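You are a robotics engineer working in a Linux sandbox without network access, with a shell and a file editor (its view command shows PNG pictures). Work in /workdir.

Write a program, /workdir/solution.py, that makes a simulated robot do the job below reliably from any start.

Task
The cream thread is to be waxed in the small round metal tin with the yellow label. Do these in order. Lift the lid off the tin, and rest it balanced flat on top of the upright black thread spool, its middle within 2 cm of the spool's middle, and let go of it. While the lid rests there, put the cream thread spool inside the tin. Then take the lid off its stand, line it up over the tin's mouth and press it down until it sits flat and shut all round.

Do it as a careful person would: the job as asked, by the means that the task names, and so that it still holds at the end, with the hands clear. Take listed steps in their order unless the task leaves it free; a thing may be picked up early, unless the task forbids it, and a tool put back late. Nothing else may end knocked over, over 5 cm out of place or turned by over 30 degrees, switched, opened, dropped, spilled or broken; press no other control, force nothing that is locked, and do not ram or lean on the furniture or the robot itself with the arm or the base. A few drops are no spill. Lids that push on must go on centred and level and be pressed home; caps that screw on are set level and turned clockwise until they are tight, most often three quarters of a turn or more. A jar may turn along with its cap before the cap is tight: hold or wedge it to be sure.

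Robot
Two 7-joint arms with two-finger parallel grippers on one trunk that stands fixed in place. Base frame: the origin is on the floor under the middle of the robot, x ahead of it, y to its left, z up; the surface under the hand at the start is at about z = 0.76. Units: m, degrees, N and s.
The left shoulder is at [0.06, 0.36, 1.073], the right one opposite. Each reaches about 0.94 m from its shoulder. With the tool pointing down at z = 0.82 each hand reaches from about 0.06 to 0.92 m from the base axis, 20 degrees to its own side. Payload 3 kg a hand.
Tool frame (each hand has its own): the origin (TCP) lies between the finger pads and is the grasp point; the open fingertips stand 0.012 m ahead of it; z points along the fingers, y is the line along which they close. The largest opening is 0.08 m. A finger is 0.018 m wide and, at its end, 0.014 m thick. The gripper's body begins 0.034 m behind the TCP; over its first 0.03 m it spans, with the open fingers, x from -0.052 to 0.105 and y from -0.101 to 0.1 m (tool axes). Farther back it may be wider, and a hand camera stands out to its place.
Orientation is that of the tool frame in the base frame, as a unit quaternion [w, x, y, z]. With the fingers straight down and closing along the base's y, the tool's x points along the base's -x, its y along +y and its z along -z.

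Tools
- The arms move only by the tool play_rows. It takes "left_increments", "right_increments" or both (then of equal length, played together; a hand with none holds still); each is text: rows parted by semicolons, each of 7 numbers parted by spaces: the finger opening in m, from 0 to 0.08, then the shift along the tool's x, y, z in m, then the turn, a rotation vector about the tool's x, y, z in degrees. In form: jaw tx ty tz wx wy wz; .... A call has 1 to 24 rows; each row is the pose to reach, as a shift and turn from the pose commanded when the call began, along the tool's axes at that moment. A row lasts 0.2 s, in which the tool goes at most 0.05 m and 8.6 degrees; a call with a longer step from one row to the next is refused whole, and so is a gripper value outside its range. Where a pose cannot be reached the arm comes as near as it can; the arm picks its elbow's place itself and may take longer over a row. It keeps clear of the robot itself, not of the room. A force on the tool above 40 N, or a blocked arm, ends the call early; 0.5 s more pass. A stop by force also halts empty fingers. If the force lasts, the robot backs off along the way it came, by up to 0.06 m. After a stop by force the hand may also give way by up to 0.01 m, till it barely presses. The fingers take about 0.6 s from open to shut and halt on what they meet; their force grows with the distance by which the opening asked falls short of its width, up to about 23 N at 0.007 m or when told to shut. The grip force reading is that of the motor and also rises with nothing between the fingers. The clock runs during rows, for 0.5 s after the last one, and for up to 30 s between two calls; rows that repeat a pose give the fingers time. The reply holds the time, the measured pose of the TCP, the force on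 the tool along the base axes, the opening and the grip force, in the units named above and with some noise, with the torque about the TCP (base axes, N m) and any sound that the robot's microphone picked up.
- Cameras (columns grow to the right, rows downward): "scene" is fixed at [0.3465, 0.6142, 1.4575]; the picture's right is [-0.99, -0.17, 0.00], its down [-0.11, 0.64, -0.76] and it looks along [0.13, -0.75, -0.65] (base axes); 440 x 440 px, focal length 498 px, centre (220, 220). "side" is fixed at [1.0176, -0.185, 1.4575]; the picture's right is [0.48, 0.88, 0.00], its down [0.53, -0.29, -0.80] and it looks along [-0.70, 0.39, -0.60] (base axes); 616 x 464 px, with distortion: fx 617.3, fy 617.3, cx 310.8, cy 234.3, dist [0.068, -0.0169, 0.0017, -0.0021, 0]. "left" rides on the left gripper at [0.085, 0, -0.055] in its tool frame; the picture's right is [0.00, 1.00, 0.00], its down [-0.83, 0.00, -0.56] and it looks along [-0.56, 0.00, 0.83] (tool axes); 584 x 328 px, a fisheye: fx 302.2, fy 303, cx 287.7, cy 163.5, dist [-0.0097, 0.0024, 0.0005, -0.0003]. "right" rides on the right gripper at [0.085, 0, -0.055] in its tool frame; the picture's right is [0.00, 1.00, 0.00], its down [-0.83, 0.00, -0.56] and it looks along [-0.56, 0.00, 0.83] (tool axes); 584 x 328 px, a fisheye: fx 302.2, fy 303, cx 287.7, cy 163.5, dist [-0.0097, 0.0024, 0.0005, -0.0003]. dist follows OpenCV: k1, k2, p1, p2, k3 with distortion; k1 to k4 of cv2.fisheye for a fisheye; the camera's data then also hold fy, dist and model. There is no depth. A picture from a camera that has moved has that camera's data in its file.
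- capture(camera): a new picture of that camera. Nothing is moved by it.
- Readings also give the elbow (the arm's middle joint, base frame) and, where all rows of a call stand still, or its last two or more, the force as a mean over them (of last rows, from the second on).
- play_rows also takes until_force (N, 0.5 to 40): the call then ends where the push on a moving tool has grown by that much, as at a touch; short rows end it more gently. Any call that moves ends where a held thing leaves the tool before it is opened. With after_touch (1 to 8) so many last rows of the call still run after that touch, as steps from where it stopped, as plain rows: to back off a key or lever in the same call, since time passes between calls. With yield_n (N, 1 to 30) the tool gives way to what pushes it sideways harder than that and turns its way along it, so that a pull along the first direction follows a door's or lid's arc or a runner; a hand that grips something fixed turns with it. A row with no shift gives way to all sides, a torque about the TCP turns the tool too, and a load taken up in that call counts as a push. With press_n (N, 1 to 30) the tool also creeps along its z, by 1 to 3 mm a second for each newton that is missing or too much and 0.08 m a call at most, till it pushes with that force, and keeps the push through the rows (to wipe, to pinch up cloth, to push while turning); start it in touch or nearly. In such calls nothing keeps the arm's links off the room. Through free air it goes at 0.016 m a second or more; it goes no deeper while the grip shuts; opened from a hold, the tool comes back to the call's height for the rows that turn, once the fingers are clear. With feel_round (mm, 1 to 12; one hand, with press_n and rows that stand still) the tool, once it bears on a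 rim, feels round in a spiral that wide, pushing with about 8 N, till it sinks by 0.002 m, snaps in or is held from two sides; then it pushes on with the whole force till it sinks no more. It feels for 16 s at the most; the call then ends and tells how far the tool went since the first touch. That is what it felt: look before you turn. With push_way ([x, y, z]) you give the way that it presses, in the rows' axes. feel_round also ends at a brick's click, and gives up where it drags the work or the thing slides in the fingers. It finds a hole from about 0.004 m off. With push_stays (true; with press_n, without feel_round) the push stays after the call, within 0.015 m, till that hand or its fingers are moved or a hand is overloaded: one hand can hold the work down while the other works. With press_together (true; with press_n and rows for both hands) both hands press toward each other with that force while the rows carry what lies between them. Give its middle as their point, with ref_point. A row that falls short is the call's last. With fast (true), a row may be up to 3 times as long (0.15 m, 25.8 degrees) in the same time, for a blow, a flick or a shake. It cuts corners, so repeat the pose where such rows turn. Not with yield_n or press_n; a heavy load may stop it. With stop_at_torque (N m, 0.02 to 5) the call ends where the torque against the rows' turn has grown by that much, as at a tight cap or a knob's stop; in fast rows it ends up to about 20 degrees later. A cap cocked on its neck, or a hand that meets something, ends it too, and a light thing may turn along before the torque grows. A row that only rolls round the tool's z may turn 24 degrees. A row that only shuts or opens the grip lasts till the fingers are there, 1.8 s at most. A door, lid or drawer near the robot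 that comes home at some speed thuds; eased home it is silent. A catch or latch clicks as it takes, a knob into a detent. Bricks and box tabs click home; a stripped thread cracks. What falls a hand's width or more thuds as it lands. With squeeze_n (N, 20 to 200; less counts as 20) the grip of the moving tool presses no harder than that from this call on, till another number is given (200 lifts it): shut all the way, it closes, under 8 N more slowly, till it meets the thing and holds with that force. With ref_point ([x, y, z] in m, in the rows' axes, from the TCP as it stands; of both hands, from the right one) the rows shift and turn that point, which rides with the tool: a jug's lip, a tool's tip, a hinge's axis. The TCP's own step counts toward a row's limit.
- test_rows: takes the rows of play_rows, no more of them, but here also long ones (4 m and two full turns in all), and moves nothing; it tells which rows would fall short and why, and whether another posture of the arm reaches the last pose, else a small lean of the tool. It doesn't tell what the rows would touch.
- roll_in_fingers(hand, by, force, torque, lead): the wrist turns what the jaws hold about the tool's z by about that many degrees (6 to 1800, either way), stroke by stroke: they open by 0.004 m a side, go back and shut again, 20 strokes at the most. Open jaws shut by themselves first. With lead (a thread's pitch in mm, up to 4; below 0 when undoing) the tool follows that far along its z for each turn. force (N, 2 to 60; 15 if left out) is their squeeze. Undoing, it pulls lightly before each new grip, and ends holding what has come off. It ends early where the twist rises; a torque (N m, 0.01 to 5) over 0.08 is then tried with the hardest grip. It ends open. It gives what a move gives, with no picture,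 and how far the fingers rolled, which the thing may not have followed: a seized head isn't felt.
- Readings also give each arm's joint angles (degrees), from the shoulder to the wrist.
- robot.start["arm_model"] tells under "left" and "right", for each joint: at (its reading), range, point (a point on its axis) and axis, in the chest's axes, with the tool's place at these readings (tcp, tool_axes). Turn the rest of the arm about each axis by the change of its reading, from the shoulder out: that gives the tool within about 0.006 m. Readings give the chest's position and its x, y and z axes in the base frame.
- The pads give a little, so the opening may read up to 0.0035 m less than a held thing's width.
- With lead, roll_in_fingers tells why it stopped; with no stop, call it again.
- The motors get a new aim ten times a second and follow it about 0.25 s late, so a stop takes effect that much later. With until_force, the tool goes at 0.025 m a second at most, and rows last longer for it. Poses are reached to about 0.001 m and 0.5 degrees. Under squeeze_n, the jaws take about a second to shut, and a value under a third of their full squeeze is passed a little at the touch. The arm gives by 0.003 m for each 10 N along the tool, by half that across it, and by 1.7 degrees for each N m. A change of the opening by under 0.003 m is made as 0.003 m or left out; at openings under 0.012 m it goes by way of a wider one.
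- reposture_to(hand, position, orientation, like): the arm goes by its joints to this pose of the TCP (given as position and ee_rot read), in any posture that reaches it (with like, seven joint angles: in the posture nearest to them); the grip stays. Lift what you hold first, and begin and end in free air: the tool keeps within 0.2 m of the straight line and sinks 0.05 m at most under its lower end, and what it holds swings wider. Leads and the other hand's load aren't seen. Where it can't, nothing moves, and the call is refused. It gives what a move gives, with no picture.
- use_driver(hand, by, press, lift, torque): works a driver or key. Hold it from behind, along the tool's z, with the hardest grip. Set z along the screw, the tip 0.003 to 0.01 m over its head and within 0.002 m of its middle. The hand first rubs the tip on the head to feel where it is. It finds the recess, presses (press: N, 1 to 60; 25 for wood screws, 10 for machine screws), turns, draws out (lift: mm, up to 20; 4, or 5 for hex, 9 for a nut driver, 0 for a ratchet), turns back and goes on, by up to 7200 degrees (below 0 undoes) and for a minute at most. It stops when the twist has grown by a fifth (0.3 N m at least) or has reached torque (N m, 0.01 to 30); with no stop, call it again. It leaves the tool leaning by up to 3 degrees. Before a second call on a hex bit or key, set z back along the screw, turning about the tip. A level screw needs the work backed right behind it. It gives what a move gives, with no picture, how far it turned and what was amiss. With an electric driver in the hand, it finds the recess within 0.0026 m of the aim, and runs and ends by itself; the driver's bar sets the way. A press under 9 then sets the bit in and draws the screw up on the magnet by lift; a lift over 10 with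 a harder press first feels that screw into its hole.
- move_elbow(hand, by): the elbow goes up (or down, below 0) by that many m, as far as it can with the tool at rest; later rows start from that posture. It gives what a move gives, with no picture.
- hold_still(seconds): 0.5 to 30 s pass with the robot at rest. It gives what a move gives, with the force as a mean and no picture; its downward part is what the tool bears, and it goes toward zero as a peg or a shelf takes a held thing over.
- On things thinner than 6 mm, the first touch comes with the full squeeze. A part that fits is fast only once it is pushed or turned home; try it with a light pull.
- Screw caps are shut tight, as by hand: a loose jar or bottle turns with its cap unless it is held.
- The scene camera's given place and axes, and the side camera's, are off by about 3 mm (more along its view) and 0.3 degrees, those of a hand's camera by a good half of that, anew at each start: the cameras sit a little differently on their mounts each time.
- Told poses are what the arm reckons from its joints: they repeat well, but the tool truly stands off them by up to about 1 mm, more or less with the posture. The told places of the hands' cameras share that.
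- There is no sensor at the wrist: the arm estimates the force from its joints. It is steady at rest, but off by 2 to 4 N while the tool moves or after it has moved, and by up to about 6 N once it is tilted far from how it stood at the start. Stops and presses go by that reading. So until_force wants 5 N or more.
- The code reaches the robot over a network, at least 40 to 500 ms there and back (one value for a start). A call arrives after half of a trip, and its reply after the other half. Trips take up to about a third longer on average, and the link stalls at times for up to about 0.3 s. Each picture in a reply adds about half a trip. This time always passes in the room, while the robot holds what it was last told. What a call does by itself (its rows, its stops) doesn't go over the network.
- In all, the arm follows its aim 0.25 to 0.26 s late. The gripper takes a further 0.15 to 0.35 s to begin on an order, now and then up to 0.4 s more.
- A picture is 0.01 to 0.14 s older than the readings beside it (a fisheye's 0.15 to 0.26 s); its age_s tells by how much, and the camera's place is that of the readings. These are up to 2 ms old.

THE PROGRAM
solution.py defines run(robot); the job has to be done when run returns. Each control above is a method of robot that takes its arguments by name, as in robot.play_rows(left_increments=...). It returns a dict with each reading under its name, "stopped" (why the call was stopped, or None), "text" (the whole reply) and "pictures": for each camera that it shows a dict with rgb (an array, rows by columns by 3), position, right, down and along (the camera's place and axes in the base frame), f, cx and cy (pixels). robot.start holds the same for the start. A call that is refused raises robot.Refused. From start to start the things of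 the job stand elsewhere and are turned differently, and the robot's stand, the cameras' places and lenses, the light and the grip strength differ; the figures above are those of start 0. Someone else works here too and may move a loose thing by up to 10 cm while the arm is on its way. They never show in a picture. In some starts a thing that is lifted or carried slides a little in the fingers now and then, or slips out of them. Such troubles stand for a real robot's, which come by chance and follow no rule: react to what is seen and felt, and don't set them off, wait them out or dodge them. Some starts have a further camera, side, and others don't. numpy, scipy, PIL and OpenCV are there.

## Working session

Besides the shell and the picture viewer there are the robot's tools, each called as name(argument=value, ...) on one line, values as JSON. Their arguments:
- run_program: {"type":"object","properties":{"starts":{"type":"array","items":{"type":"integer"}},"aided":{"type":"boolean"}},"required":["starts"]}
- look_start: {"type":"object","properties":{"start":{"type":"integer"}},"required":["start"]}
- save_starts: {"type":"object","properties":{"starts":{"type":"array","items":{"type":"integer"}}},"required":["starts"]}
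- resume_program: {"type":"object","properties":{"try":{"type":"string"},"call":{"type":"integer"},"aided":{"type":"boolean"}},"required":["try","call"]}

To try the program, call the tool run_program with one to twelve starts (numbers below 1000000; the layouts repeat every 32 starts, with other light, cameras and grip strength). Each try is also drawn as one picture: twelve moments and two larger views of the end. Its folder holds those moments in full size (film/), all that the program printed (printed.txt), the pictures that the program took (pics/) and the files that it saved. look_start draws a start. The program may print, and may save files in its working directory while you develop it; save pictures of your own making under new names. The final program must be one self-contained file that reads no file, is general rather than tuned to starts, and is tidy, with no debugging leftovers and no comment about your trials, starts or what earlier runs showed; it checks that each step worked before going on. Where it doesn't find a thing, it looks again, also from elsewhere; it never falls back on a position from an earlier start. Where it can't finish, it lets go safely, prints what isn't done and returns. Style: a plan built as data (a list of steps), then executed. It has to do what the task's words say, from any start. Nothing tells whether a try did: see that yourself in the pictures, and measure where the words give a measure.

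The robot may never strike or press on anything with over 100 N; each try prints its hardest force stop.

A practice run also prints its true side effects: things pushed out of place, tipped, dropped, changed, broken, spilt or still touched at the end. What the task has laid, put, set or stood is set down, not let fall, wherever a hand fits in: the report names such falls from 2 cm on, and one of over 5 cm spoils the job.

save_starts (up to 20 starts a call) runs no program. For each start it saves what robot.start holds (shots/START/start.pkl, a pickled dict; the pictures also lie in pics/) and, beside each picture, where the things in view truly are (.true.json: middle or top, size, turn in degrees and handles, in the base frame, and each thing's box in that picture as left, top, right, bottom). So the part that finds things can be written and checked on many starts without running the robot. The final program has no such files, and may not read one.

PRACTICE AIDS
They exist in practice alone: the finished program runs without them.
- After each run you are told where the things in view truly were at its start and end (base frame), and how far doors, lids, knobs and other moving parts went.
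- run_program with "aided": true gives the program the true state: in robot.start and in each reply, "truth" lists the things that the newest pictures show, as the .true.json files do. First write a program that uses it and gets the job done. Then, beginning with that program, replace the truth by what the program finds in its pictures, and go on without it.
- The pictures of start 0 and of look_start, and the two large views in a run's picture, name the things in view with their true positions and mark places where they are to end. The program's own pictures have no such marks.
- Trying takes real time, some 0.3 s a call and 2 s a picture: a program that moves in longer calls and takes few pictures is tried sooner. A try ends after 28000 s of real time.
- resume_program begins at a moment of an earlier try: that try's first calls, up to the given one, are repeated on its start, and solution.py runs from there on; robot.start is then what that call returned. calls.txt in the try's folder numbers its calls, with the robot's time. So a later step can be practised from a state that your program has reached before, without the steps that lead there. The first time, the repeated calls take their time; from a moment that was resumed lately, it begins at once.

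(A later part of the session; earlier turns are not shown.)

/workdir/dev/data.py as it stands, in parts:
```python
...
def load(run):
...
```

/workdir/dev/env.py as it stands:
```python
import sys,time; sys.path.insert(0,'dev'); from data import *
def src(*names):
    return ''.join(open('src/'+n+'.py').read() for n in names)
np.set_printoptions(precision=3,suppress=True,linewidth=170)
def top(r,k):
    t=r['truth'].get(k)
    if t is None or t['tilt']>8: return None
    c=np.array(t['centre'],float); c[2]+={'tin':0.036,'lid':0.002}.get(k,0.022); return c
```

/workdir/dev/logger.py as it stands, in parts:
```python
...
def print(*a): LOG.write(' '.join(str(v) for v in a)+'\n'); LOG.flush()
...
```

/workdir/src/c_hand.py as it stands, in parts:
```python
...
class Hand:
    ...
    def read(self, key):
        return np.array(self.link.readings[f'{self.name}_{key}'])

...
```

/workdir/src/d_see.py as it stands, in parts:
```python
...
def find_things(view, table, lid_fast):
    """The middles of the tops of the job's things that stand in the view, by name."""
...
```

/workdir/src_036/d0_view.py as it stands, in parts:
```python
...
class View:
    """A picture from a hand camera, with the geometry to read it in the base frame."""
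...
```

```bash
cd /workdir && cat src/d0_view.py src/d_see.py
```

```text
# ---------------------------------------------------------------- seeing

# Tones are weights on the logarithms of red, green and blue; their differences hold in any light.
WARMTH, YELLOW, LIGHT = np.array([[1, 0, -1], [-1, 2, -1], [1 / 3, 1 / 3, 1 / 3]], np.float32)
SPOKES = np.array([heading(degrees) for degrees in range(0, 360, 6)])
GRID = 0.0015
MOUNT_DOUBT = np.repeat([0.002, 0.003], 3)


class View:
    """A picture from a hand camera, with the geometry to read it in the base frame."""

    def __init__(self, picture, mount):
        self.image = cv2.GaussianBlur(np.float32(picture['rgb']), (0, 0), 0.6) + 3
        self.wood = np.log(np.median(self.image.reshape(-1, 3), axis=0))
        self.focal, self.middle = np.array([picture['f'], picture['fy']]), np.array([picture['cx'], picture['cy']])
        self.dist = picture['dist']
        self.told = np.array(picture['position']), np.array([picture[key] for key in ('right', 'down', 'along')]).T
        self.remount(np.zeros(6) if mount is None else mount)

    def remount(self, mount):
        """Corrects the told place of the camera by a shift and a turn, both in its own axes."""
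        position, axes = self.told
        self.position, self.axes = position + axes @ mount[:3], axes @ Rotation.from_rotvec(mount[3:]).as_matrix()

    def project(self, points):
        local = (points - self.position) @ self.axes
        off_axis = np.hypot(local[..., 0], local[..., 1]) + 1e-9
        angle = np.arctan2(off_axis, local[..., 2])
        bent = angle * np.polyval([*self.dist[::-1], 1], angle ** 2)
        return local[..., :2] * (bent / off_axis)[..., None] * self.focal + self.middle

    def on_level(self, points, z):
        """Where the lines of sight through the points meet the level z."""
        sights = points - self.position
        return self.position + sights * (z - self.position[2]) / sights[..., 2:]

    def slant(self, point):
        """The angle of the line of sight to the point from straight down."""
        return np.degrees(np.arctan2(distance(point, self.position), self.position[2] - point[2]))

    def blur(self, point):
        """How far an edge that is seen at this point may be off."""
        return 0.0003 + 0.003 * np.linalg.norm(point - self.position)

    def shows(self, points, above_fingers=False):
        height, width = self.image.shape[:2]
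        last_row = self.middle[1] + 0.27 * self.focal[1] if above_fingers else height - 1
        pixels = self.project(points)
        return np.all((pixels >= 0) & (pixels <= [width - 1, last_row]), axis=-1)

    def colours(self, points):
        """The logarithms of the colours seen toward a table of points; the wood's outside the picture."""
        pixels = np.float32(self.project(points))
        return np.log(cv2.remap(self.image, pixels, None, cv2.INTER_LINEAR, borderValue=np.exp(self.wood).tolist()))

    def colour(self, points):
        return np.median(self.colours(points).reshape(-1, 3), axis=0)

    def chart(self, z):
        """The bench at the level z as if seen from straight above: a grid of points and their colours."""
        reach = np.clip(2 * (self.position[2] - z), 0.16, 0.5)
        spans = [np.arange(max(low, middle - reach), min(high, middle + reach), GRID)
                 for (low, high), middle in zip(BENCH, self.position)]
        points = np.stack(np.meshgrid(*spans, [z], indexing='ij'), axis=-1)[:, :, 0]
        return points, self.colours(points)

    def edge(self, centre, radius, reach, tone, step):
        """A point on each spoke of a round edge near this radius, and whether the tone falls by `step` there."""
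        width, pitch = 8, max(0.0002, 0.0008 * np.linalg.norm(centre - self.position))
        count = int(reach / pitch) + width
        points = ring(centre, radius - count * pitch, radius + count * pitch, 2 * count + 1)
        kernel = np.sign(np.arange(width, -width - 1, -1))[None] * np.hanning(2 * width + 3)[1:-1]
        colours, kernel = self.colours(points), 2 * kernel / np.abs(kernel).sum()
        fall = cv2.filter2D(colours @ tone, -1, kernel)[:, width:-width]
        change = np.linalg.norm(cv2.filter2D(np.exp(colours), -1, kernel), axis=2)[:, width:-width]
        strongest = np.argmax(change * (fall > 0.6 * fall.max(1, keepdims=True)), axis=1)
        found = points[np.arange(len(points)), strongest + width]
        return found, (fall.max(1) > step) & self.shows(found)


def ring(centre, inner, outer, steps=5):
    return centre + SPOKES[:, None] * np.linspace(inner, outer, steps)[None, :, None]


def around(chart, inner, outer):
    """The mean of a chart over a ring around each of its points."""
    offsets = GRID * np.arange(-int(outer / GRID), int(outer / GRID) + 1)
    radii = np.hypot(*np.meshgrid(offsets, offsets))
    kernel = np.float32((radii >= inner) & (radii <= outer))
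    return cv2.filter2D(np.float32(chart), -1, kernel / kernel.sum())


def peaks(view, points, score, least, count):
    """The best few local peaks of a score over a chart."""
    found = (score > least) & (score == cv2.dilate(score, np.ones((15, 15))))
    ranked = points[found][np.argsort(-score[found])]
    return [point for point in ranked if view.slant(point) < 72][:count]


def fit_circle(points, radii, centre, slack, stiffness=1e-5):
    """Centre and scale of the circles of these radii that most points lie on, and how many points do."""
    def misses(guess):
        return np.r_[np.hypot(*(points[:, :2] - guess[:2]).T) - guess[2] * radii, 0.0]

    def cost(guess):
        return np.r_[np.arctan(misses(guess) / width) * width, stiffness * (guess[2] - 1)]

    guess = np.r_[centre[:2], 1.0]
    for width in (4 * slack, slack):
        guess = least_squares(cost, guess, x_scale=[0.001, 0.001, 0.05]).x
    return at(guess, centre[2]), guess[2], np.sum(np.abs(misses(guess)[:-1]) < slack)


def measure_dot(view, centre):
    """The middle of the lid's yellow dot near this point, its height told by its size; or None."""
    for reach in (0.006, 0.005, 0.002):
        points, sharp = view.edge(centre, DOT_R, reach, WARMTH + YELLOW, 0.15)
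        centre, scale, count = fit_circle(points[sharp], DOT_R, centre, view.blur(centre))
        if not 0.5 < scale < 2:
            return None
        centre = view.position + (centre - view.position) / scale
    contrast = view.colour(ring(centre, 0, 0.007)) - view.colours(ring(centre, 0.014, 0.028))
    least, usual, most = np.percentile(contrast @ WARMTH, [8, 50, 92])
    yellow = np.median(contrast @ YELLOW)
    if np.linalg.norm(centre - view.position) < 0.26:   # close by, the shape is proof enough even in glare
        return centre if count >= 44 and usual > 0.2 and 0.1 < yellow < 0.8 else None
    return centre if count >= 44 and least > 0.2 and most - least < 0.6 and 0.25 < yellow < 0.8 else None


def measure_mouth(view, centre):
    """The middle of the open tin's mouth near this point, from its near lip and its far rim; or None."""
    near = SPOKES @ heading(bearing(view.position - centre))
    for reach in (0.005, 0.003, 0.0015):
        lip, on_lip = view.edge(centre + LIP_Z * UP, LIP_R, reach, WARMTH, 0.12)
        rim, on_rim = view.edge(centre + RIM_Z * UP, RIM_R, reach, -WARMTH, 0.08)
        lip, rim = lip[on_lip & (near > -0.1)], rim[on_rim & (near < 0.4)]
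        radii = np.repeat([LIP_R, RIM_R], [len(lip), len(rim)])
        centre, _, count = fit_circle(np.vstack([lip, rim]), radii, centre, view.blur(centre), stiffness=0.3)
    wax = view.colour(ring(centre, 0.012, 0.024)) - view.colour(ring(centre, 0.031, 0.035))
    return centre if count >= 36 and wax @ WARMTH > 0.25 and wax @ YELLOW > 0.18 else None


def measure_spool(view, centre):
    """The name and the middle of the top of an upright spool near this point; or None."""
    pale = (view.wood - view.colour(ring(centre, 0.006, 0.011))) @ WARMTH > 0.25
    for reach in (0.004, 0.002) if pale else ():
        points, sharp = view.edge(centre, SPOOL_R, reach, LIGHT - WARMTH, 0.12)
        centre, scale, count = fit_circle(points[sharp], SPOOL_R, centre, view.blur(centre))
    if pale and (count < 44 or not 0.92 < scale < 1.12):
        return None
    toward, top = bearing(view.position - centre), ring(centre, 0.006, 0.011)
    side = np.array([[centre + 0.011 * heading(toward + turn) - depth * UP for turn in range(-24, 25, 12)]
                     for depth in np.linspace(0.018, 0.027, 5)])
    flange = view.colour(top)
    thread = view.colour(side) - flange
    hole = np.percentile((view.colours(ring(centre, 0, 0.002)) - flange) @ LIGHT, 20)
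    if hole > -0.25 or not 15 < view.slant(centre) < MOST_SLANT or not view.shows(side, True).all():
        return None
    depth = thread @ LIGHT + 0.5 * hole
    if not pale:
        even = np.ptp(np.percentile(view.colours(top) @ LIGHT, [5, 95])) < 0.4
        return ('brown', centre) if even and depth < -1.5 and thread @ LIGHT < -0.8 else None
    if depth < -2.12:
        return 'black', centre
    return ('cream', centre) if thread @ YELLOW > 0.02 else None


def measure_lying_spool(view, centre):
    """The middle and the heading of a pale spool that lies on its side near this point, by its outline; or None."""
    rims = np.vstack([SPOOL_R * SPOKES[::2] + end * SPOOL_H / 2 * UP for end in (-1, 1)])

    def misses(guess):
        solid = at(guess, centre[2]) + Rotation.from_euler('ZY', [guess[2], 90], degrees=True).apply(rims)
        normals = Rotation.from_euler('z', guess[2], degrees=True).apply(SPOKES).T
        outline = np.max(view.on_level(solid, centre[2]) @ normals, axis=0)
        return np.arctan(np.max(points @ normals - outline, axis=1) / slack)

    slack, guesses = 0.001 + view.blur(centre), [np.r_[centre[:2], yaw] for yaw in (0, 60, 120)]
    for _ in range(2):
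        points, sharp = view.edge(centre, 0.026, 0.015, -WARMTH, 0.15)
        points = points[sharp]
        if len(points) < 40:
            return None
        fits = [least_squares(misses, guess, x_scale=[0.001, 0.001, 5], max_nfev=25) for guess in guesses]
        fit = min(fits, key=lambda fit: fit.cost)
        centre, guesses = at(fit.x, centre[2]), [fit.x]
    thread = view.colours(ring(centre, 0, 0.008)) - view.colour(ring(centre, 0.032, 0.04))
    if np.sum(np.abs(fit.fun) < np.pi / 4) < 44 or np.percentile(thread @ LIGHT, 20) < 0.25:
        return None
    return (centre, fit.x[2]) if view.shows(ring(centre, 0.03, 0.03, 1), above_fingers=True).all() else None


def fit_lid(view, centre, table, radius, tone, step, tilts):
    """The middle and the axes of a disc on the lid whose outline is seen near this point; or None.

    The lid either lies flat at any height, or touches the bench with about one of these tilts (rotation vectors).
    """
    def pose(guess):
        if len(guess) == 3:
            return guess, np.eye(3)
        turn = Rotation.from_rotvec([*guess[2:], 0]).as_matrix()
        return at(guess, table + LID_H / 2 + LID_R * np.hypot(*turn[2, :2])), turn

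    def misses(guess):
        middle, turn = pose(guess)
        outline = np.max(view.on_level(middle + radius * SPOKES @ turn.T, centre[2]) @ SPOKES.T, axis=0)
        return np.arctan(np.max(points @ SPOKES.T - outline, axis=1) / slack)

    guesses = [centre] + [np.r_[centre[:2], turn[:2]] for turn in tilts]
    for reach, slack in ((0.006 + radius / 6, 0.002), (0.008, view.blur(centre))):
        points, sharp = view.edge(centre, radius, reach, tone, step)
        points = points[sharp]
        if len(points) < 40:
            return None
        fits = [least_squares(misses, guess, x_scale=[0.001, 0.001] + ([0.003] if len(guess) == 3 else [0.05, 0.05]),
                              max_nfev=20) for guess in guesses]
        best, guesses = min(fits, key=lambda fit: fit.cost * len(fit.x)), [fit.x for fit in fits]
        centre = view.on_level(pose(best.x)[0], centre[2])
    return pose(best.x) if np.sum(np.abs(best.fun) < np.pi / 4) >= 42 else None


def lid_colours(view, middle, turn):
    """The colours of the lid's dot and of its surroundings, less that of its face."""
    dot, face, beyond = (view.colours(middle + ring(0, *radii) @ turn.T).reshape(-1, 3)
                         for radii in ((0, 0.007), (0.015, 0.026), (0.04, 0.046)))
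    return np.median(dot, axis=0) - np.median(face, axis=0), beyond - np.median(face, axis=0)


def find_fallen_lid(view, table):
    """The middle of a lid that lies low, either way up, and its top's normal; or None. It shows as a grey disc."""
    points, colours = view.chart(table + 0.01)
    grey = np.clip((view.wood - colours) @ WARMTH, 0, 0.7)
    for point in peaks(view, points, around(grey, 0.018, 0.03) - around(grey, 0.037, 0.044), 0.15, 4):
        pose = view.slant(point) < 55 and fit_lid(view, point, table, FACE_R, -WARMTH, 0.12, 0.25 * SPOKES[::15])
        if pose and tilt(pose[1][:, 2]) < 35 and -0.01 < pose[0][2] - table < 0.032:
            dot, beyond = lid_colours(view, *pose)
            if np.percentile(beyond @ WARMTH, 30) > 0.2:
                middle = view.on_level(pose[0], table + LID_H) if pose[0][2] < table + 0.008 else pose[0] + 0.002 * UP
                return middle, pose[1][:, 2] * (1 if dot @ YELLOW > 0.15 else -1)
    return None


def find_leaning_lid(view, table, spool):
    """The middle of a lid that leans on this spool, and its top's normal; or None. Only its dot stands out then."""
    points, colours = view.chart(table + 0.03)
    yellow = np.clip((colours - view.wood) @ YELLOW, -0.1, 0.4) * ((colours - view.wood) @ LIGHT > -0.5)
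    near = np.linalg.norm(points[..., :2] - spool[:2], axis=2) < 0.045
    for point in peaks(view, points, near * (around(yellow, 0, 0.005) - around(yellow, 0.014, 0.02)), 0.15, 2):
        away = bearing(point - spool)
        pose = fit_lid(view, point, table, DOT_R, YELLOW + (WARMTH + LIGHT) / 2, 0.05, [heading(away + 90)])
        if pose and tilt(pose[1][:, 2]) > 35 and pose[1][:, 2] @ heading(away) > 0.5:
            if 0.2 < lid_colours(view, *pose)[0] @ YELLOW < 0.6:
                return pose[0], pose[1][:, 2]
    return None


def find_lying_spool(view, table):
    points, colours = view.chart(table + SPOOL_R)
    score = np.minimum(*(around(tone, 0, 0.013) - around(tone, 0.029, 0.037)
                         for tone in (colours @ -WARMTH, colours @ LIGHT / 2)))
    spools = (measure_lying_spool(view, point) for point in peaks(view, points, score, 0.15, 8))
    return next(filter(None, spools), None)


def find_spools(view, table):
    points, colours = view.chart(table + SPOOL_H)
    light, warmth = colours @ LIGHT, np.minimum(colours @ WARMTH, view.wood @ WARMTH)
    flange = around(light, 0.005, 0.011)
    uneven = np.sqrt(np.maximum(around(light ** 2, 0.005, 0.011) - flange ** 2, 0))
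    holed = np.minimum(flange - around(light, 0, 0.002), 0.6) - 2 * uneven
    pale = np.maximum(around(warmth, 0.017, 0.022) - around(warmth, 0.005, 0.011), 0)
    spools = filter(None, [measure_spool(view, point) for point in peaks(view, points, holed + pale, 0.15, 8)])
    return dict(sorted(spools, key=lambda spool: -distance(spool[1], view.position)))


def find_dot(view, level):
    """The middle of the lid's top, if the lid lies at about this level or somewhat lower; or None."""
    points, colours = view.chart(level)
    waxy = colours @ (WARMTH + YELLOW)
    score = around(waxy, 0, 0.007) - around(waxy, 0.015, 0.023)
    dots = (measure_dot(view, point) for point in peaks(view, points, score, 0.3, 5))
    return next((dot for dot in dots if dot is not None), None)


def find_mouth(view, table):
    points, colours = view.chart(table + TIN_H)
    waxy = colours @ (WARMTH + YELLOW)
    score = around(waxy, 0.012, 0.025) - around(waxy, 0.031, 0.036)
    mouths = (measure_mouth(view, point) for point in peaks(view, points, score, 0.3, 3))
    return next((mouth for mouth in mouths if mouth is not None), None)


def find_things(view, table, lid_fast):
    """The middles of the tops of the job's things that stand in the view, by name."""
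    def plain(point):
        return point is not None and view.slant(point) < MOST_SLANT and view.shows(point, above_fingers=True)

    things = find_spools(view, table)
    dot, mouth = find_dot(view, table + SPOOL_H + 0.01), find_mouth(view, table)
    if plain(dot):
        levels = table + np.array([LID_H, SPOOL_H + LID_H, SHUT_H if lid_fast else LOOSE_H])
        level = min(levels, key=lambda z: abs(z - dot[2]))
        if abs(dot[2] - level) < 0.015:
            things['lid'] = view.on_level(dot, level)
    if plain(mouth):
        things['tin'] = mouth
    return things


def fit_mount(sightings):
    """The correction of the camera's place that makes the sightings (view, point) of one thing agree."""
    sights = [(point - view.position) @ view.axes for view, point in sightings]
    level = sightings[0][1][2]

    def misses(mount):
        points = []
        for (view, _), sight in zip(sightings, sights):
            view.remount(mount)
            points.append(view.on_level(view.position + view.axes @ sight, level))
        return np.r_[(points - np.mean(points, axis=0)).ravel() / 0.0003, mount / MOUNT_DOUBT]

    return least_squares(misses, np.zeros(6), loss='soft_l1', f_scale=2, x_scale=MOUNT_DOUBT).x
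```

```bash
cd /workdir && cat runs/038_start5/log.txt | head -80; ls runs/038_start5 runs/038_start5/pics | head -80; cat dev/pics.py
```

```text
FAULT 5 ('edge', 'black', 'black', 0.036, -45)
    look_for (('lid', 'tin', 'black', 'cream'), [])
    look_for (('lid', 'tin'), [])
    reach ('left', [((0, 0), 5)], 't=16')
    sight l lid [ 0.416  -0.1054  0.8354] err [-3.  -0.4]
    sight l lid [ 0.4152 -0.1055  0.8354] err [-3.8 -0.5]
    touch 0.8358
done: find and gauge the tin
    look_for (('lid', 'tin'), [])
    reach ('left', [((0, 0), 5)], 't=32')
    sight l lid [ 0.4156 -0.1053  0.8358] err [-3.4 -0.3]
    calibrate [ 0.0002  0.0022 -0.0014 -0.0005  0.0005  0.0003]
    sight l lid [ 0.418  -0.1052  0.8358] err [-1.  -0.2]
    hold_plan ('left', -15)
    sight l lid [ 0.4167 -0.1053  0.8358] err [-2.3 -0.3]
    sight l lid [ 0.4165 -0.105   0.8358] err [-2.5 -0. ]
    sight l lid [ 0.4158 -0.1051  0.8358] err [-3.2 -0.1]
    set_jaw ((0.0,), 0.0706, [])
    touch 0.8353
    set_jaw ((0.08,), 0.0799, [])
    set_jaw ((0.0,), 0.0684, ['pop'])
    set_jaw ((0.08,), 0.0799, ['pop'])
    set_jaw ((0.08,), 0.0799, ['pop'])
done: pull the lid loose
    look_for (('lid', 'tin', 'black'), [])
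    reach ('left', [((0, 0), 5), ((0, 0), 18)], 't=112')
    sight l lid [ 0.4176 -0.1042  0.837 ] err [-1.4 -0.2]
    sight l lid [ 0.4176 -0.1041  0.837 ] err [-1.4 -0.1]
    set_jaw ((0.0,), 0.0696, ['pop'])
    held: grip [ 0.1083 -0.      6.9   ] seen [-1.4996  0.782   8.1917] true (array([-1.9,  0.6,  7.5]), 0)
    sight l tin [ 0.4183 -0.1042  0.8314] err [-0.7 -0.2]
DROPPED [([0.393, 0.032, 0.785], 43)]
rest the lid on the black spool: the lid has slipped out of the fingers
    look_for (('lid', 'tin', 'black'), [])
    reach ('right', [((135, 0), 14)], 't=156')
    sight r lid [0.3925 0.0352 0.7877] err [-0.5  3.2]
    calibrate None
    sight r lid [0.3934 0.0338 0.7831] err [0.4 1.8]
    set_jaw ((0.0,), 0.0698, ['pop'])
    set_jaw ((0.08,), 0.0797, ['pop'])
    look_for (('lid',), [])
    reach ('right', [((-45, 0), 19), ((0, 0), 7)], 't=204')
    sight r lid [0.4102 0.0122 0.7639] err [ 0.2 -1.8]
    calibrate [ 0.0015  0.0005 -0.0026 -0.0002  0.0006 -0.0017]
    sight r lid [0.4113 0.0135 0.7639] err [ 1.3 -0.5]
    touch 0.7605
    set_jaw ((0.0,), 0.0696, ['pop'])
    held: grip [-0.1625  0.      8.7999] seen [-0.6823  0.0647  9.6872] true (array([ 1.7, -0. ,  9. ]), 0)
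    sight r black [0.3677 0.0539 0.8034] err [ 0.7 -0.1]
    touch 0.8036
    set_jaw ((0.08,), 0.0797, ['pop'])
    sight r lid [0.3673 0.0529 0.8069] err [ 1.3 -0.1]
done: rest the lid on the black spool
    look_for (('tin', 'black', 'lid'), [])
    look_for (('cream',), [])
put the cream spool in the tin: neither hand can reach there
    look_for (('tin', 'black', 'lid'), [])
    look_for (('cream',), [])
put the cream spool in the tin: neither hand can reach there
    look_for (('tin', 'black', 'lid'), [])
    look_for (('cream',), [])
put the cream spool in the tin: neither hand can reach there
    look_for (('tin', 'black', 'lid'), [])
    look_for (('cream',), [])
put the cream spool in the tin: neither hand can reach there
    look_for (('tin', 'black', 'lid'), [])
    look_for (('cream',), [])
put the cream spool in the tin: neither hand can reach there
    look_for (('tin', 'black', 'lid'), [])
    look_for (('cream',), [])
put the cream spool in the tin: neither hand can reach there
not done: put the cream spool in the tin; lay the lid on the tin; press the lid shut; take the hands away
runs/038_start5:
calls.txt
film
film.png
log.txt
pics
printed.txt
rec.jsonl
solution.py
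trace.txt

runs/038_start5/pics:
000_left.json
000_left.png
000_right.json
000_right.png
000_scene.json
000_scene.png
000_side.json
000_side.png
006_left.json
006_left.png
011_left.json
011_left.png
015_left.json
015_left.png
020_left.json
020_left.png
024_left.json
024_left.png
036_left.json
036_left.png
039_left.json
039_left.png
043_left.json
043_left.png
046_left.json
046_left.png
050_left.json
050_left.png
053_left.json
053_left.png
058_left.json
058_left.png
065_left.json
065_left.png
068_left.json
068_left.png
072_left.json
072_left.png
106_left.json
106_left.png
110_left.json
110_left.png
125_left.json
125_left.png
130_scene.json
130_scene.png
136_left.json
136_left.png
141_left.json
141_left.png
147_right.json
147_right.png
150_right.json
150_right.png
154_right.json
154_right.png
157_right.json
157_right.png
160_right.json
160_right.png
164_right.json
164_right.png
168_right.json
168_right.png
184_right.json
184_right.png
189_right.json
189_right.png
exec(open('dev/env.py').read()); exec(src('a_head','d0_view','d_see'))
ims=[]
for spec in sys.argv[1:]:
  run,a,b=spec.split(':')
  for r in [r for r in load('runs/'+run) if float(a)<=r['t']<=float(b)]:
    v=View(r['pic'],None if r.get('mount') is None else np.array(r['mount'])); f=find_things(v,.76,r['fast']); im=r['pic']['rgb'].copy()
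    if 'cream' not in f:
        l=find_lying_spool(v,.76)
        if l: f['lying']=l[0]
    for k,p in f.items():
        u=v.project(p); cv2.putText(im,k,(int(u[0])+8,int(u[1])),0,0.45,(0,255,0))
    cv2.putText(im,'%.0f %s %s'%(r['t'],os.path.basename(r['file']),r['tags'][-2]if len(r['tags'])>1 else ''),(5,15),0,0.5,(0,255,255)); ims.append(im)
    print('%.0f'%r['t'],r['file'][5:],list(f),{k:round(v.slant(np.array(t['centre']))) for k,t in r['truth'].items()})
sheet(ims[:12],3,'m.png',0.85)
```

```bash
cd /workdir && cat dbuild.sh; ls dev; cat dev/log*.py 2>/dev/null | head -120; cat res.sh
```

```text
cat src/a_head.py src/b_arm.py src/c_hand.py src/d0_view.py ${1:-src/d_see.py} src/e_job.py dev/logger.py $2 > solution.py
data.py
dotdbg.py
dotf.py
dotz.py
e1.py
e10.py
e11.py
e12.py
e13.py
e14.py
e2.py
e3.py
e4.py
e5.py
e6.py
e7.py
e8.py
e9.py
env.py
evalfallen.py
evallie.py
evalpar.py
evalsee.py
fallen.py
feas.py
feat.py
heldeval.py
holdtest.py
inject.py
kin.py
lib0.py
lib1.py
liedbg.py
logger.py
mkinject.py
model0.py
mouthdbg.py
mouthfit.py
pics.py
plantest.py
showfallen.py
stat.py
stub.py
sub.py
tumb.py
why.py
x0.py
x1.py
x2.py
x3.py
x4.py
x5.py
x6.py
x7.py

import json,sys as _sys
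LOG=open('log.txt','w'); REC=open('rec.jsonl','w'); IDS={}; LAST={}
def print(*a): LOG.write(' '.join(str(v) for v in a)+'\n'); LOG.flush()
np.set_printoptions(precision=4,suppress=True,linewidth=200)
def _ident(truth):
    out={}; sp=[t for t in truth if t['name']=='thread spool']
    if not IDS:
        IDS.update(zip(('black','cream'),sp))
    for t in truth:
        if t['name']=='lid': out['lid']=t
        if t['name']=='small wax polish tin': out['tin']=t
    rest=[]
    for t in sp:
        k=[k for k in IDS if k not in out and np.linalg.norm(np.array(IDS[k]['centre'])-t['centre'])<0.006]
        if k: out[k[0]]=IDS[k[0]]=t
        else: rest.append(t)
    for t in rest:
        if 'brown' not in IDS and t['yaw']==-90: out['brown']=IDS['brown']=t; continue
        k=[k for k in ('cream','black') if k not in out]
        if k:
            k=min(k,key=lambda k:abs((IDS[k]['yaw']-t['yaw']+180)%360-180)*0.002+np.linalg.norm(np.array(IDS[k]['centre'])-t['centre'])); out[k]=IDS[k]=t
    return out
_look=Hand.look
def look(self):
    if not IDS and self.link.robot.start.get('truth'): _ident(self.link.robot.start['truth'])
    v=_look(self); r=self.link.readings
    truth=_ident(r['truth']) if r.get('truth') else {}
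    LAST.clear(); LAST.update(truth)
    f=_sys._getframe(1); tags=[]
    while f and f.f_code.co_name!='run': tags.append(f.f_code.co_name); f=f.f_back
    REC.write(json.dumps(dict(hand=self.name,cam=v.told[0].tolist(),tags=tags,fast=self.link.sounds[-1:]!=['pop'],t=r['clock'],gap=self.gap,jaw=self.jaw,pos=self.read('position').tolist(),rot=self.rot.tolist(),mount=None if self.mount is None else list(self.mount),carry=self.load and self.load.name,
        offset=self.load and self.load.offset.tolist(),truth={k:{a:t.get(a) for a in ('centre','tilt','yaw','box','foot_top_z')} for k,t in truth.items()}))+'\n'); REC.flush()
    return v
Hand.look=look
def _wrap(cls,name,show):
    f=getattr(cls,name)
    def g(self,*a,**k):
        r=f(self,*a,**k); print('   ',name,show(self,a,r)); return r
    setattr(cls,name,g)
def _azl(R): return (round(bearing(-R[:,0])),round(np.degrees(np.arccos(min(1,-R[2,2])))))
def _err(name,p): return (np.round((p-LAST[name]['centre'])[:2]*1000,1) if name in LAST else '')
_wrap(Job,'reach',lambda s,a,r:(r[0].name,[(_azl(x.rot),round(x.cost)) for x in r[1]],'t=%.0f'%s.link.readings['clock']))
_wrap(Job,'hold_plan',lambda s,a,r:(r[0].name,r[2]))
_wrap(Job,'sight',lambda s,a,r:'%s %s %s err %s'%(a[0].name[0],a[1],r,_err(a[1],r)))
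_wrap(Job,'calibrate',lambda s,a,r:a[0].mount)
_wrap(Job,'look_for',lambda s,a,r:(a,r))
_wrap(Hand,'touch',lambda s,a,r:r and round(float(r),4))
_wrap(Hand,'set_jaw',lambda s,a,r:(a,r,s.link.sounds))
_follow=Job.follow_lid
def follow(s,h,v):
    b=h.load.offset; _follow(s,h,v)
    print('    held: grip %s seen %s true %s'%(b*1000,h.load.offset*1000 if h.load.offset is not b else None,'lid' in LAST and ((1000*h.rot.T@(LAST['lid']['centre']+0.002*UP-h.read('position'))).round(1),LAST['lid']['tilt'])))
Job.follow_lid=follow
_call=Link.call
def call(self,control,**k):
    r=_call(self,control,**k)
    f=_sys._getframe(2).f_code.co_name
    if r.get('stopped') and _sys._getframe(3).f_code.co_name!='touch' and f!='touch': print('    STOP',r['stopped'][:90])
    if 'thud' in r['text']: print('    THUD',f)
    if f=='press_lid': print('    press',[(r[h+'_position'][2],r[h+'_force'][2]) for h in HANDS if r[h+'_position'][2]<0.9],self.sounds)
    return r
Link.call=call

TR=open('trace.txt','w')
_move=Hand.move
def move(self,position=None,rot=None,*a,**k):
    goal=self.position if position is None else np.asarray(position)
    r=_move(self,position,rot,*a,**k); f=_sys._getframe(1); tags=[]
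    while f and len(tags)<3 and f.f_code.co_name!='run':
        if f.f_code.co_name not in('g','go'): tags.append(f.f_code.co_name)
        f=f.f_back
    R=Rotation.from_quat(np.roll(self.read('ee_rot'), -1)).as_matrix()
    TR.write('%.1f %s %s %s miss %s %.1f q %s F %s gap %.4f %s\n'%(self.link.readings['clock'],self.name[0],'/'.join(tags[:2]),goal,((self.read('position')-goal)*1000).round(1),angle_between(R,self.rot),self.read('joint angles').round(),self.read('force').round(),self.gap,'STOP' if r else '')); TR.flush()
    return r
Hand.move=move

_lay=Job.sight
def _sight(s,h,n,*a):
    r=_lay(s,h,n,*a)
    if _sys._getframe(1).f_code.co_name=='lay_lid' and n=='lid' and 'lid' in LAST and 'tin' in LAST:
        print('    laid: seen %s true %s'%(((r-_sys._getframe(1).f_locals['top'])[:2]*1000).round(1),((np.array(LAST['lid']['centre'])-LAST['tin']['centre'])[:2]*1000).round(1)))
    return r
Job.sight=_sight
n=${1:-$(ls -d runs/* | tail -1 | sed 's/runs\///;s/_.*//')}; for d in runs/${n}_*; do echo -n "${d#runs/} "; grep "held:\|laid:" $d/log.txt | sed 's/.*seen \[\(.*\)\] true (array(\[\(.*\)\]), \(.*\))/H[\2 t\3]/;s/.*laid: seen \(.*\) true \(.*\)/L\1\2/' | tr -d '\n' | sed 's/  */ /g'; echo; done
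```

```bash
cd /workdir && python - <<'E'
import json
for s in (5,2,7):
    rs=[json.loads(l) for l in open(f'runs/038_start{s}/rec.jsonl')]
    print('start',s)
    last=None
    for r in rs:
        cur={k:([round(x,3) for x in t['centre']],t['tilt']) for k,t in r['truth'].items()}
        ch={k:v for k,v in cur.items() if not last or last.get(k)!=v}
        print('%.0f'%r['t'],r['hand'][0],r['tags'][1:4],ch)
        last={**(last or {}),**cur}
E
```

```text
start 5
7 l ['look_for', 'g', 'search'] {'tin': ([0.419, -0.105, 0.795], 0), 'lid': ([0.419, -0.105, 0.833], 0), 'black': ([0.368, 0.053, 0.781], 0), 'cream': ([0.409, -0.239, 0.781], 0), 'brown': ([0.34, 0.25, 0.781], 0)}
12 l ['look_for', 'g', 'search'] {}
16 l ['look_for', 'g', 'search'] {}
21 l ['sight', 'g', '_sight'] {}
24 l ['sight', 'g', '_sight'] {}
36 l ['sight', 'g', '_sight'] {}
39 l ['g', 'approach', 'over_lid'] {}
43 l ['g', 'approach', 'over_lid'] {}
46 l ['g', 'approach', 'over_lid'] {}
50 l ['g', 'approach', 'over_lid'] {}
53 l ['g', 'approach', 'over_lid'] {}
57 l ['sight', 'g', '_sight'] {}
66 l ['sight', 'g', '_sight'] {}
69 l ['sight', 'g', '_sight'] {}
73 l ['sight', 'g', '_sight'] {}
117 l ['sight', 'g', '_sight'] {'tin': ([0.419, -0.104, 0.795], 0), 'lid': ([0.419, -0.104, 0.835], 0)}
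120 l ['sight', 'g', '_sight'] {}
134 l ['sight', 'g', '_sight'] {'lid': ([0.458, -0.175, 0.863], 0)}
150 l ['look_for', 'g', 'search'] {'lid': ([0.393, 0.032, 0.785], 43), 'black': ([0.367, 0.054, 0.781], 0)}
156 l ['look_for', 'g', 'search'] {}
164 r ['sight', 'g', '_sight'] {}
168 r ['g', 'approach', 'grip_lid'] {}
171 r ['g', 'approach', 'grip_lid'] {}
174 r ['g', 'approach', 'grip_lid'] {}
178 r ['g', 'approach', 'grip_lid'] {}
181 r ['g', 'approach', 'grip_lid'] {}
186 r ['sight', 'g', '_sight'] {}
204 r ['level_lid', 'rest_lid'] {'lid': ([0.41, 0.014, 0.762], 0)}
213 r ['sight', 'g', '_sight'] {}
216 r ['g', 'approach', 'grip_lid'] {}
219 r ['g', 'approach', 'grip_lid'] {}
222 r ['g', 'approach', 'grip_lid'] {}
227 r ['g', 'approach', 'grip_lid'] {}
231 r ['sight', 'g', '_sight'] {}
248 r ['sight', 'g', '_sight'] {'lid': ([0.391, 0.004, 0.861], 0)}
261 r ['sight', 'g', '_sight'] {'lid': ([0.366, 0.053, 0.805], 0), 'black': ([0.367, 0.055, 0.781], 0)}
start 2
7 l ['look_for', 'g', 'search'] {'tin': ([0.277, -0.112, 0.795], 0), 'lid': ([0.277, -0.112, 0.833], 0), 'black': ([0.451, 0.163, 0.781], 0), 'cream': ([0.382, -0.312, 0.781], 0), 'brown': ([0.34, 0.25, 0.781], 0)}
12 l ['look_for', 'g', 'search'] {}
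16 l ['look_for', 'g', 'search'] {}
22 l ['sight', 'g', '_sight'] {}
24 l ['sight', 'g', '_sight'] {}
38 l ['sight', 'g', '_sight'] {}
40 l ['g', 'approach', 'over_lid'] {}
44 l ['g', 'approach', 'over_lid'] {}
46 l ['g', 'approach', 'over_lid'] {}
50 l ['g', 'approach', 'over_lid'] {}
52 l ['g', 'approach', 'over_lid'] {}
56 l ['sight', 'g', '_sight'] {}
69 r ['sight', 'g', '_sight'] {}
71 r ['sight', 'g', '_sight'] {}
76 r ['sight', 'g', '_sight'] {}
126 l ['sight', 'g', '_sight'] {'lid': ([0.277, -0.112, 0.835], 0)}
129 l ['sight', 'g', '_sight'] {}
139 l ['sight', 'g', '_sight'] {'lid': ([0.315, -0.183, 0.862], 0)}
155 l ['look_for', 'g', 'search'] {'lid': ([0.47, 0.162, 0.792], 60), 'black': ([0.448, 0.163, 0.781], 0)}
160 l ['look_for', 'g', 'search'] {}
168 r ['sight', 'g', '_sight'] {}
171 r ['g', 'approach', 'grip_lid'] {}
174 r ['g', 'approach', 'grip_lid'] {}
178 r ['g', 'approach', 'grip_lid'] {}
182 r ['g', 'approach', 'grip_lid'] {}
185 r ['g', 'approach', 'grip_lid'] {}
190 r ['sight', 'g', '_sight'] {}
207 r ['level_lid', 'rest_lid'] {'lid': ([0.506, 0.156, 0.762], 0)}
215 r ['sight', 'g', '_sight'] {}
218 r ['g', 'approach', 'grip_lid'] {}
221 r ['g', 'approach', 'grip_lid'] {}
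224 r ['g', 'approach', 'grip_lid'] {}
228 r ['g', 'approach', 'grip_lid'] {}
231 r ['g', 'approach', 'grip_lid'] {}
235 r ['sight', 'g', '_sight'] {}
252 r ['sight', 'g', '_sight'] {'lid': ([0.475, 0.113, 0.86], 0)}
265 r ['sight', 'g', '_sight'] {'lid': ([0.447, 0.162, 0.805], 0)}
277 l ['sight', 'g', '_sight'] {}
279 l ['sight', 'g', '_sight'] {}
290 l ['sight', 'g', '_sight'] {'cream': ([0.294, -0.129, 0.868], 0)}
307 l ['sight', 'g', '_sight'] {'cream': ([0.276, -0.111, 0.785], 0)}
310 l ['sight', 'g', '_sight'] {}
326 l ['sight', 'g', '_sight'] {'lid': ([0.356, -0.087, 0.865], 0)}
340 l ['sight', 'g', '_sight'] {'lid': ([0.277, -0.112, 0.835], 0)}
346 l ['sight', 'g', '_sight'] {}
349 l ['sight', 'g', '_sight'] {}
start 7
7 l ['look_for', 'g', 'search'] {'tin': ([0.437, -0.074, 0.795], 0), 'lid': ([0.437, -0.074, 0.833], 0), 'black': ([0.413, 0.157, 0.781], 0), 'cream': ([0.388, -0.264, 0.781], 0), 'brown': ([0.34, 0.3, 0.781], 0)}
13 l ['look_for', 'g', 'search'] {}
18 l ['look_for', 'g', 'search'] {}
24 l ['sight', 'g', '_sight'] {}
27 l ['sight', 'g', '_sight'] {}
40 l ['sight', 'g', '_sight'] {}
44 l ['g', 'approach', 'over_lid'] {}
48 l ['g', 'approach', 'over_lid'] {}
51 l ['g', 'approach', 'over_lid'] {}
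56 l ['g', 'approach', 'over_lid'] {}
59 l ['g', 'approach', 'over_lid'] {}
63 l ['sight', 'g', '_sight'] {}
73 l ['sight', 'g', '_sight'] {}
77 l ['sight', 'g', '_sight'] {}
81 l ['sight', 'g', '_sight'] {}
131 r ['sight', 'g', '_sight'] {'tin': ([0.437, -0.073, 0.795], 0), 'lid': ([0.437, -0.073, 0.835], 0)}
134 r ['g', 'approach', 'grip_lid'] {}
138 r ['g', 'approach', 'grip_lid'] {}
141 r ['g', 'approach', 'grip_lid'] {}
146 r ['g', 'approach', 'grip_lid'] {}
149 r ['g', 'approach', 'grip_lid'] {}
154 r ['sight', 'g', '_sight'] {}
167 r ['sight', 'g', '_sight'] {'lid': ([0.476, -0.002, 0.863], 0)}
171 r ['sight', 'g', '_sight'] {'lid': ([0.437, 0.105, 0.863], 0)}
186 r ['sight', 'g', '_sight'] {'lid': ([0.413, 0.156, 0.805], 0)}
198 l ['sight', 'g', '_sight'] {}
202 l ['sight', 'g', '_sight'] {}
214 l ['sight', 'g', '_sight'] {'cream': ([0.462, -0.076, 0.867], 0)}
237 r ['sight', 'g', '_sight'] {'tin': ([0.438, -0.074, 0.795], 0), 'cream': ([0.438, -0.074, 0.785], 0)}
241 r ['sight', 'g', '_sight'] {}
267 r ['look_for', 'g', 'search'] {'lid': ([0.353, 0.212, 0.762], 180)}
272 r ['look_for', 'g', 'search'] {}
285 l ['sight', 'g', '_sight'] {}
289 l ['sight', 'g', '_sight'] {}
292 l ['sight', 'g', '_sight'] {}
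296 l ['sight', 'g', '_sight'] {}
305 l ['look_for', 'g', 'search'] {}
310 l ['look_for', 'g', 'search'] {}
319 l ['sight', 'g', '_sight'] {}
323 l ['sight', 'g', '_sight'] {}
326 l ['sight', 'g', '_sight'] {}
331 l ['sight', 'g', '_sight'] {}
340 l ['look_for', 'g', 'search'] {}
344 l ['look_for', 'g', 'search'] {}
354 l ['sight', 'g', '_sight'] {}
358 l ['sight', 'g', '_sight'] {}
361 l ['sight', 'g', '_sight'] {}
365 l ['sight', 'g', '_sight'] {}
374 l ['look_for', 'g', 'search'] {}
379 l ['look_for', 'g', 'search'] {}
385 l ['sight', 'g', '_sight'] {}
389 l ['sight', 'g', '_sight'] {}
392 l ['sight', 'g', '_sight'] {}
459 l ['look_for', 'g', 'search'] {'lid': ([0.314, 0.217, 0.762], 180)}
464 l ['look_for', 'g', 'search'] {}
475 l ['sight', 'g', '_sight'] {}
478 l ['sight', 'g', '_sight'] {}
482 l ['sight', 'g', '_sight'] {}
```

```bash
cd /workdir && cat dev/env.py && python - <<'E'
exec(open('dev/env.py').read()); exec(src('a_head','d0_view','d_see'))
for r in load('runs/038_start5'):
    v=View(r['pic'],None if r.get('mount') is None else np.array(r['mount'])); f=find_things(v,.76,r['fast'])
    print('%.0f'%r['t'],r['hand'][0],{k:p.round(3).tolist() for k,p in f.items()})
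E
```

```text
import sys,time; sys.path.insert(0,'dev'); from data import *
def src(*names):
    return ''.join(open('src/'+n+'.py').read() for n in names)
np.set_printoptions(precision=3,suppress=True,linewidth=170)
def top(r,k):
    t=r['truth'].get(k)
    if t is None or t['tilt']>8: return None
    c=np.array(t['centre'],float); c[2]+={'tin':0.036,'lid':0.002}.get(k,0.022); return c
7 l {'cream': [0.404, -0.236, 0.803], 'brown': [0.339, 0.249, 0.803], 'black': [0.364, 0.053, 0.803]}
12 l {'cream': [0.406, -0.237, 0.803], 'lid': [0.417, -0.103, 0.835]}
16 l {}
21 l {'black': [0.366, 0.05, 0.803], 'cream': [0.406, -0.238, 0.803], 'lid': [0.416, -0.105, 0.835]}
24 l {'black': [0.366, 0.049, 0.803], 'cream': [0.406, -0.238, 0.803], 'lid': [0.415, -0.105, 0.835]}
36 l {'black': [0.366, 0.05, 0.803], 'cream': [0.406, -0.238, 0.803], 'lid': [0.416, -0.105, 0.835]}
39 l {'cream': [0.406, -0.237, 0.803], 'lid': [0.415, -0.105, 0.835]}
43 l {'black': [0.366, 0.049, 0.803], 'cream': [0.406, -0.239, 0.803], 'lid': [0.416, -0.107, 0.835]}
46 l {'brown': [0.34, 0.246, 0.803], 'black': [0.367, 0.049, 0.803], 'lid': [0.417, -0.106, 0.835]}
50 l {'cream': [0.406, -0.237, 0.803], 'lid': [0.416, -0.104, 0.835]}
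53 l {'cream': [0.406, -0.236, 0.803], 'lid': [0.415, -0.103, 0.835]}
57 l {'black': [0.368, 0.052, 0.803], 'cream': [0.408, -0.239, 0.803], 'lid': [0.418, -0.105, 0.835]}
66 l {'cream': [0.407, -0.239, 0.803], 'lid': [0.417, -0.105, 0.835]}
69 l {'cream': [0.407, -0.239, 0.803], 'lid': [0.417, -0.105, 0.835]}
73 l {'cream': [0.407, -0.239, 0.803], 'lid': [0.416, -0.105, 0.835]}
117 l {'black': [0.368, 0.052, 0.803], 'cream': [0.408, -0.239, 0.803], 'lid': [0.418, -0.104, 0.837]}
120 l {'black': [0.368, 0.052, 0.803], 'cream': [0.408, -0.239, 0.803], 'lid': [0.418, -0.104, 0.837]}
134 l {'cream': [0.409, -0.239, 0.803], 'tin': [0.419, -0.104, 0.831]}
150 l {'cream': [0.407, -0.239, 0.803], 'brown': [0.342, 0.251, 0.803], 'tin': [0.418, -0.103, 0.831]}
156 l {'cream': [0.406, -0.238, 0.803], 'brown': [0.34, 0.251, 0.803], 'black': [0.365, 0.054, 0.803], 'tin': [0.416, -0.102, 0.831]}
164 r {'cream': [0.368, 0.055, 0.803]}
168 r {'tin': [0.421, -0.101, 0.831]}
171 r {'brown': [0.342, 0.25, 0.803], 'cream': [0.41, -0.234, 0.803], 'tin': [0.421, -0.099, 0.831]}
174 r {'cream': [0.368, 0.055, 0.803], 'brown': [0.342, 0.25, 0.803], 'lid': [0.384, 0.034, 0.764], 'tin': [0.419, -0.099, 0.831]}
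178 r {'cream': [0.369, 0.054, 0.803], 'lid': [0.395, 0.042, 0.764]}
181 r {}
186 r {'cream': [0.369, 0.054, 0.803]}
204 r {'black': [0.369, 0.055, 0.803], 'lid': [0.412, 0.015, 0.764]}
213 r {'lid': [0.41, 0.012, 0.764], 'tin': [0.418, -0.102, 0.831]}
216 r {'black': [0.366, 0.054, 0.803], 'lid': [0.409, 0.013, 0.764]}
219 r {'brown': [0.342, 0.245, 0.803], 'black': [0.366, 0.051, 0.803], 'lid': [0.41, 0.011, 0.764]}
222 r {'cream': [0.409, -0.237, 0.803], 'brown': [0.345, 0.247, 0.803], 'black': [0.368, 0.052, 0.803], 'lid': [0.411, 0.012, 0.764], 'tin': [0.419, -0.103, 0.831]}
227 r {'black': [0.367, 0.056, 0.803], 'lid': [0.409, 0.014, 0.764]}
231 r {'black': [0.368, 0.054, 0.803], 'lid': [0.412, 0.013, 0.764]}
248 r {'black': [0.368, 0.054, 0.803], 'tin': [0.419, -0.102, 0.831]}
261 r {'brown': [0.342, 0.251, 0.803], 'lid': [0.368, 0.053, 0.806]}
```

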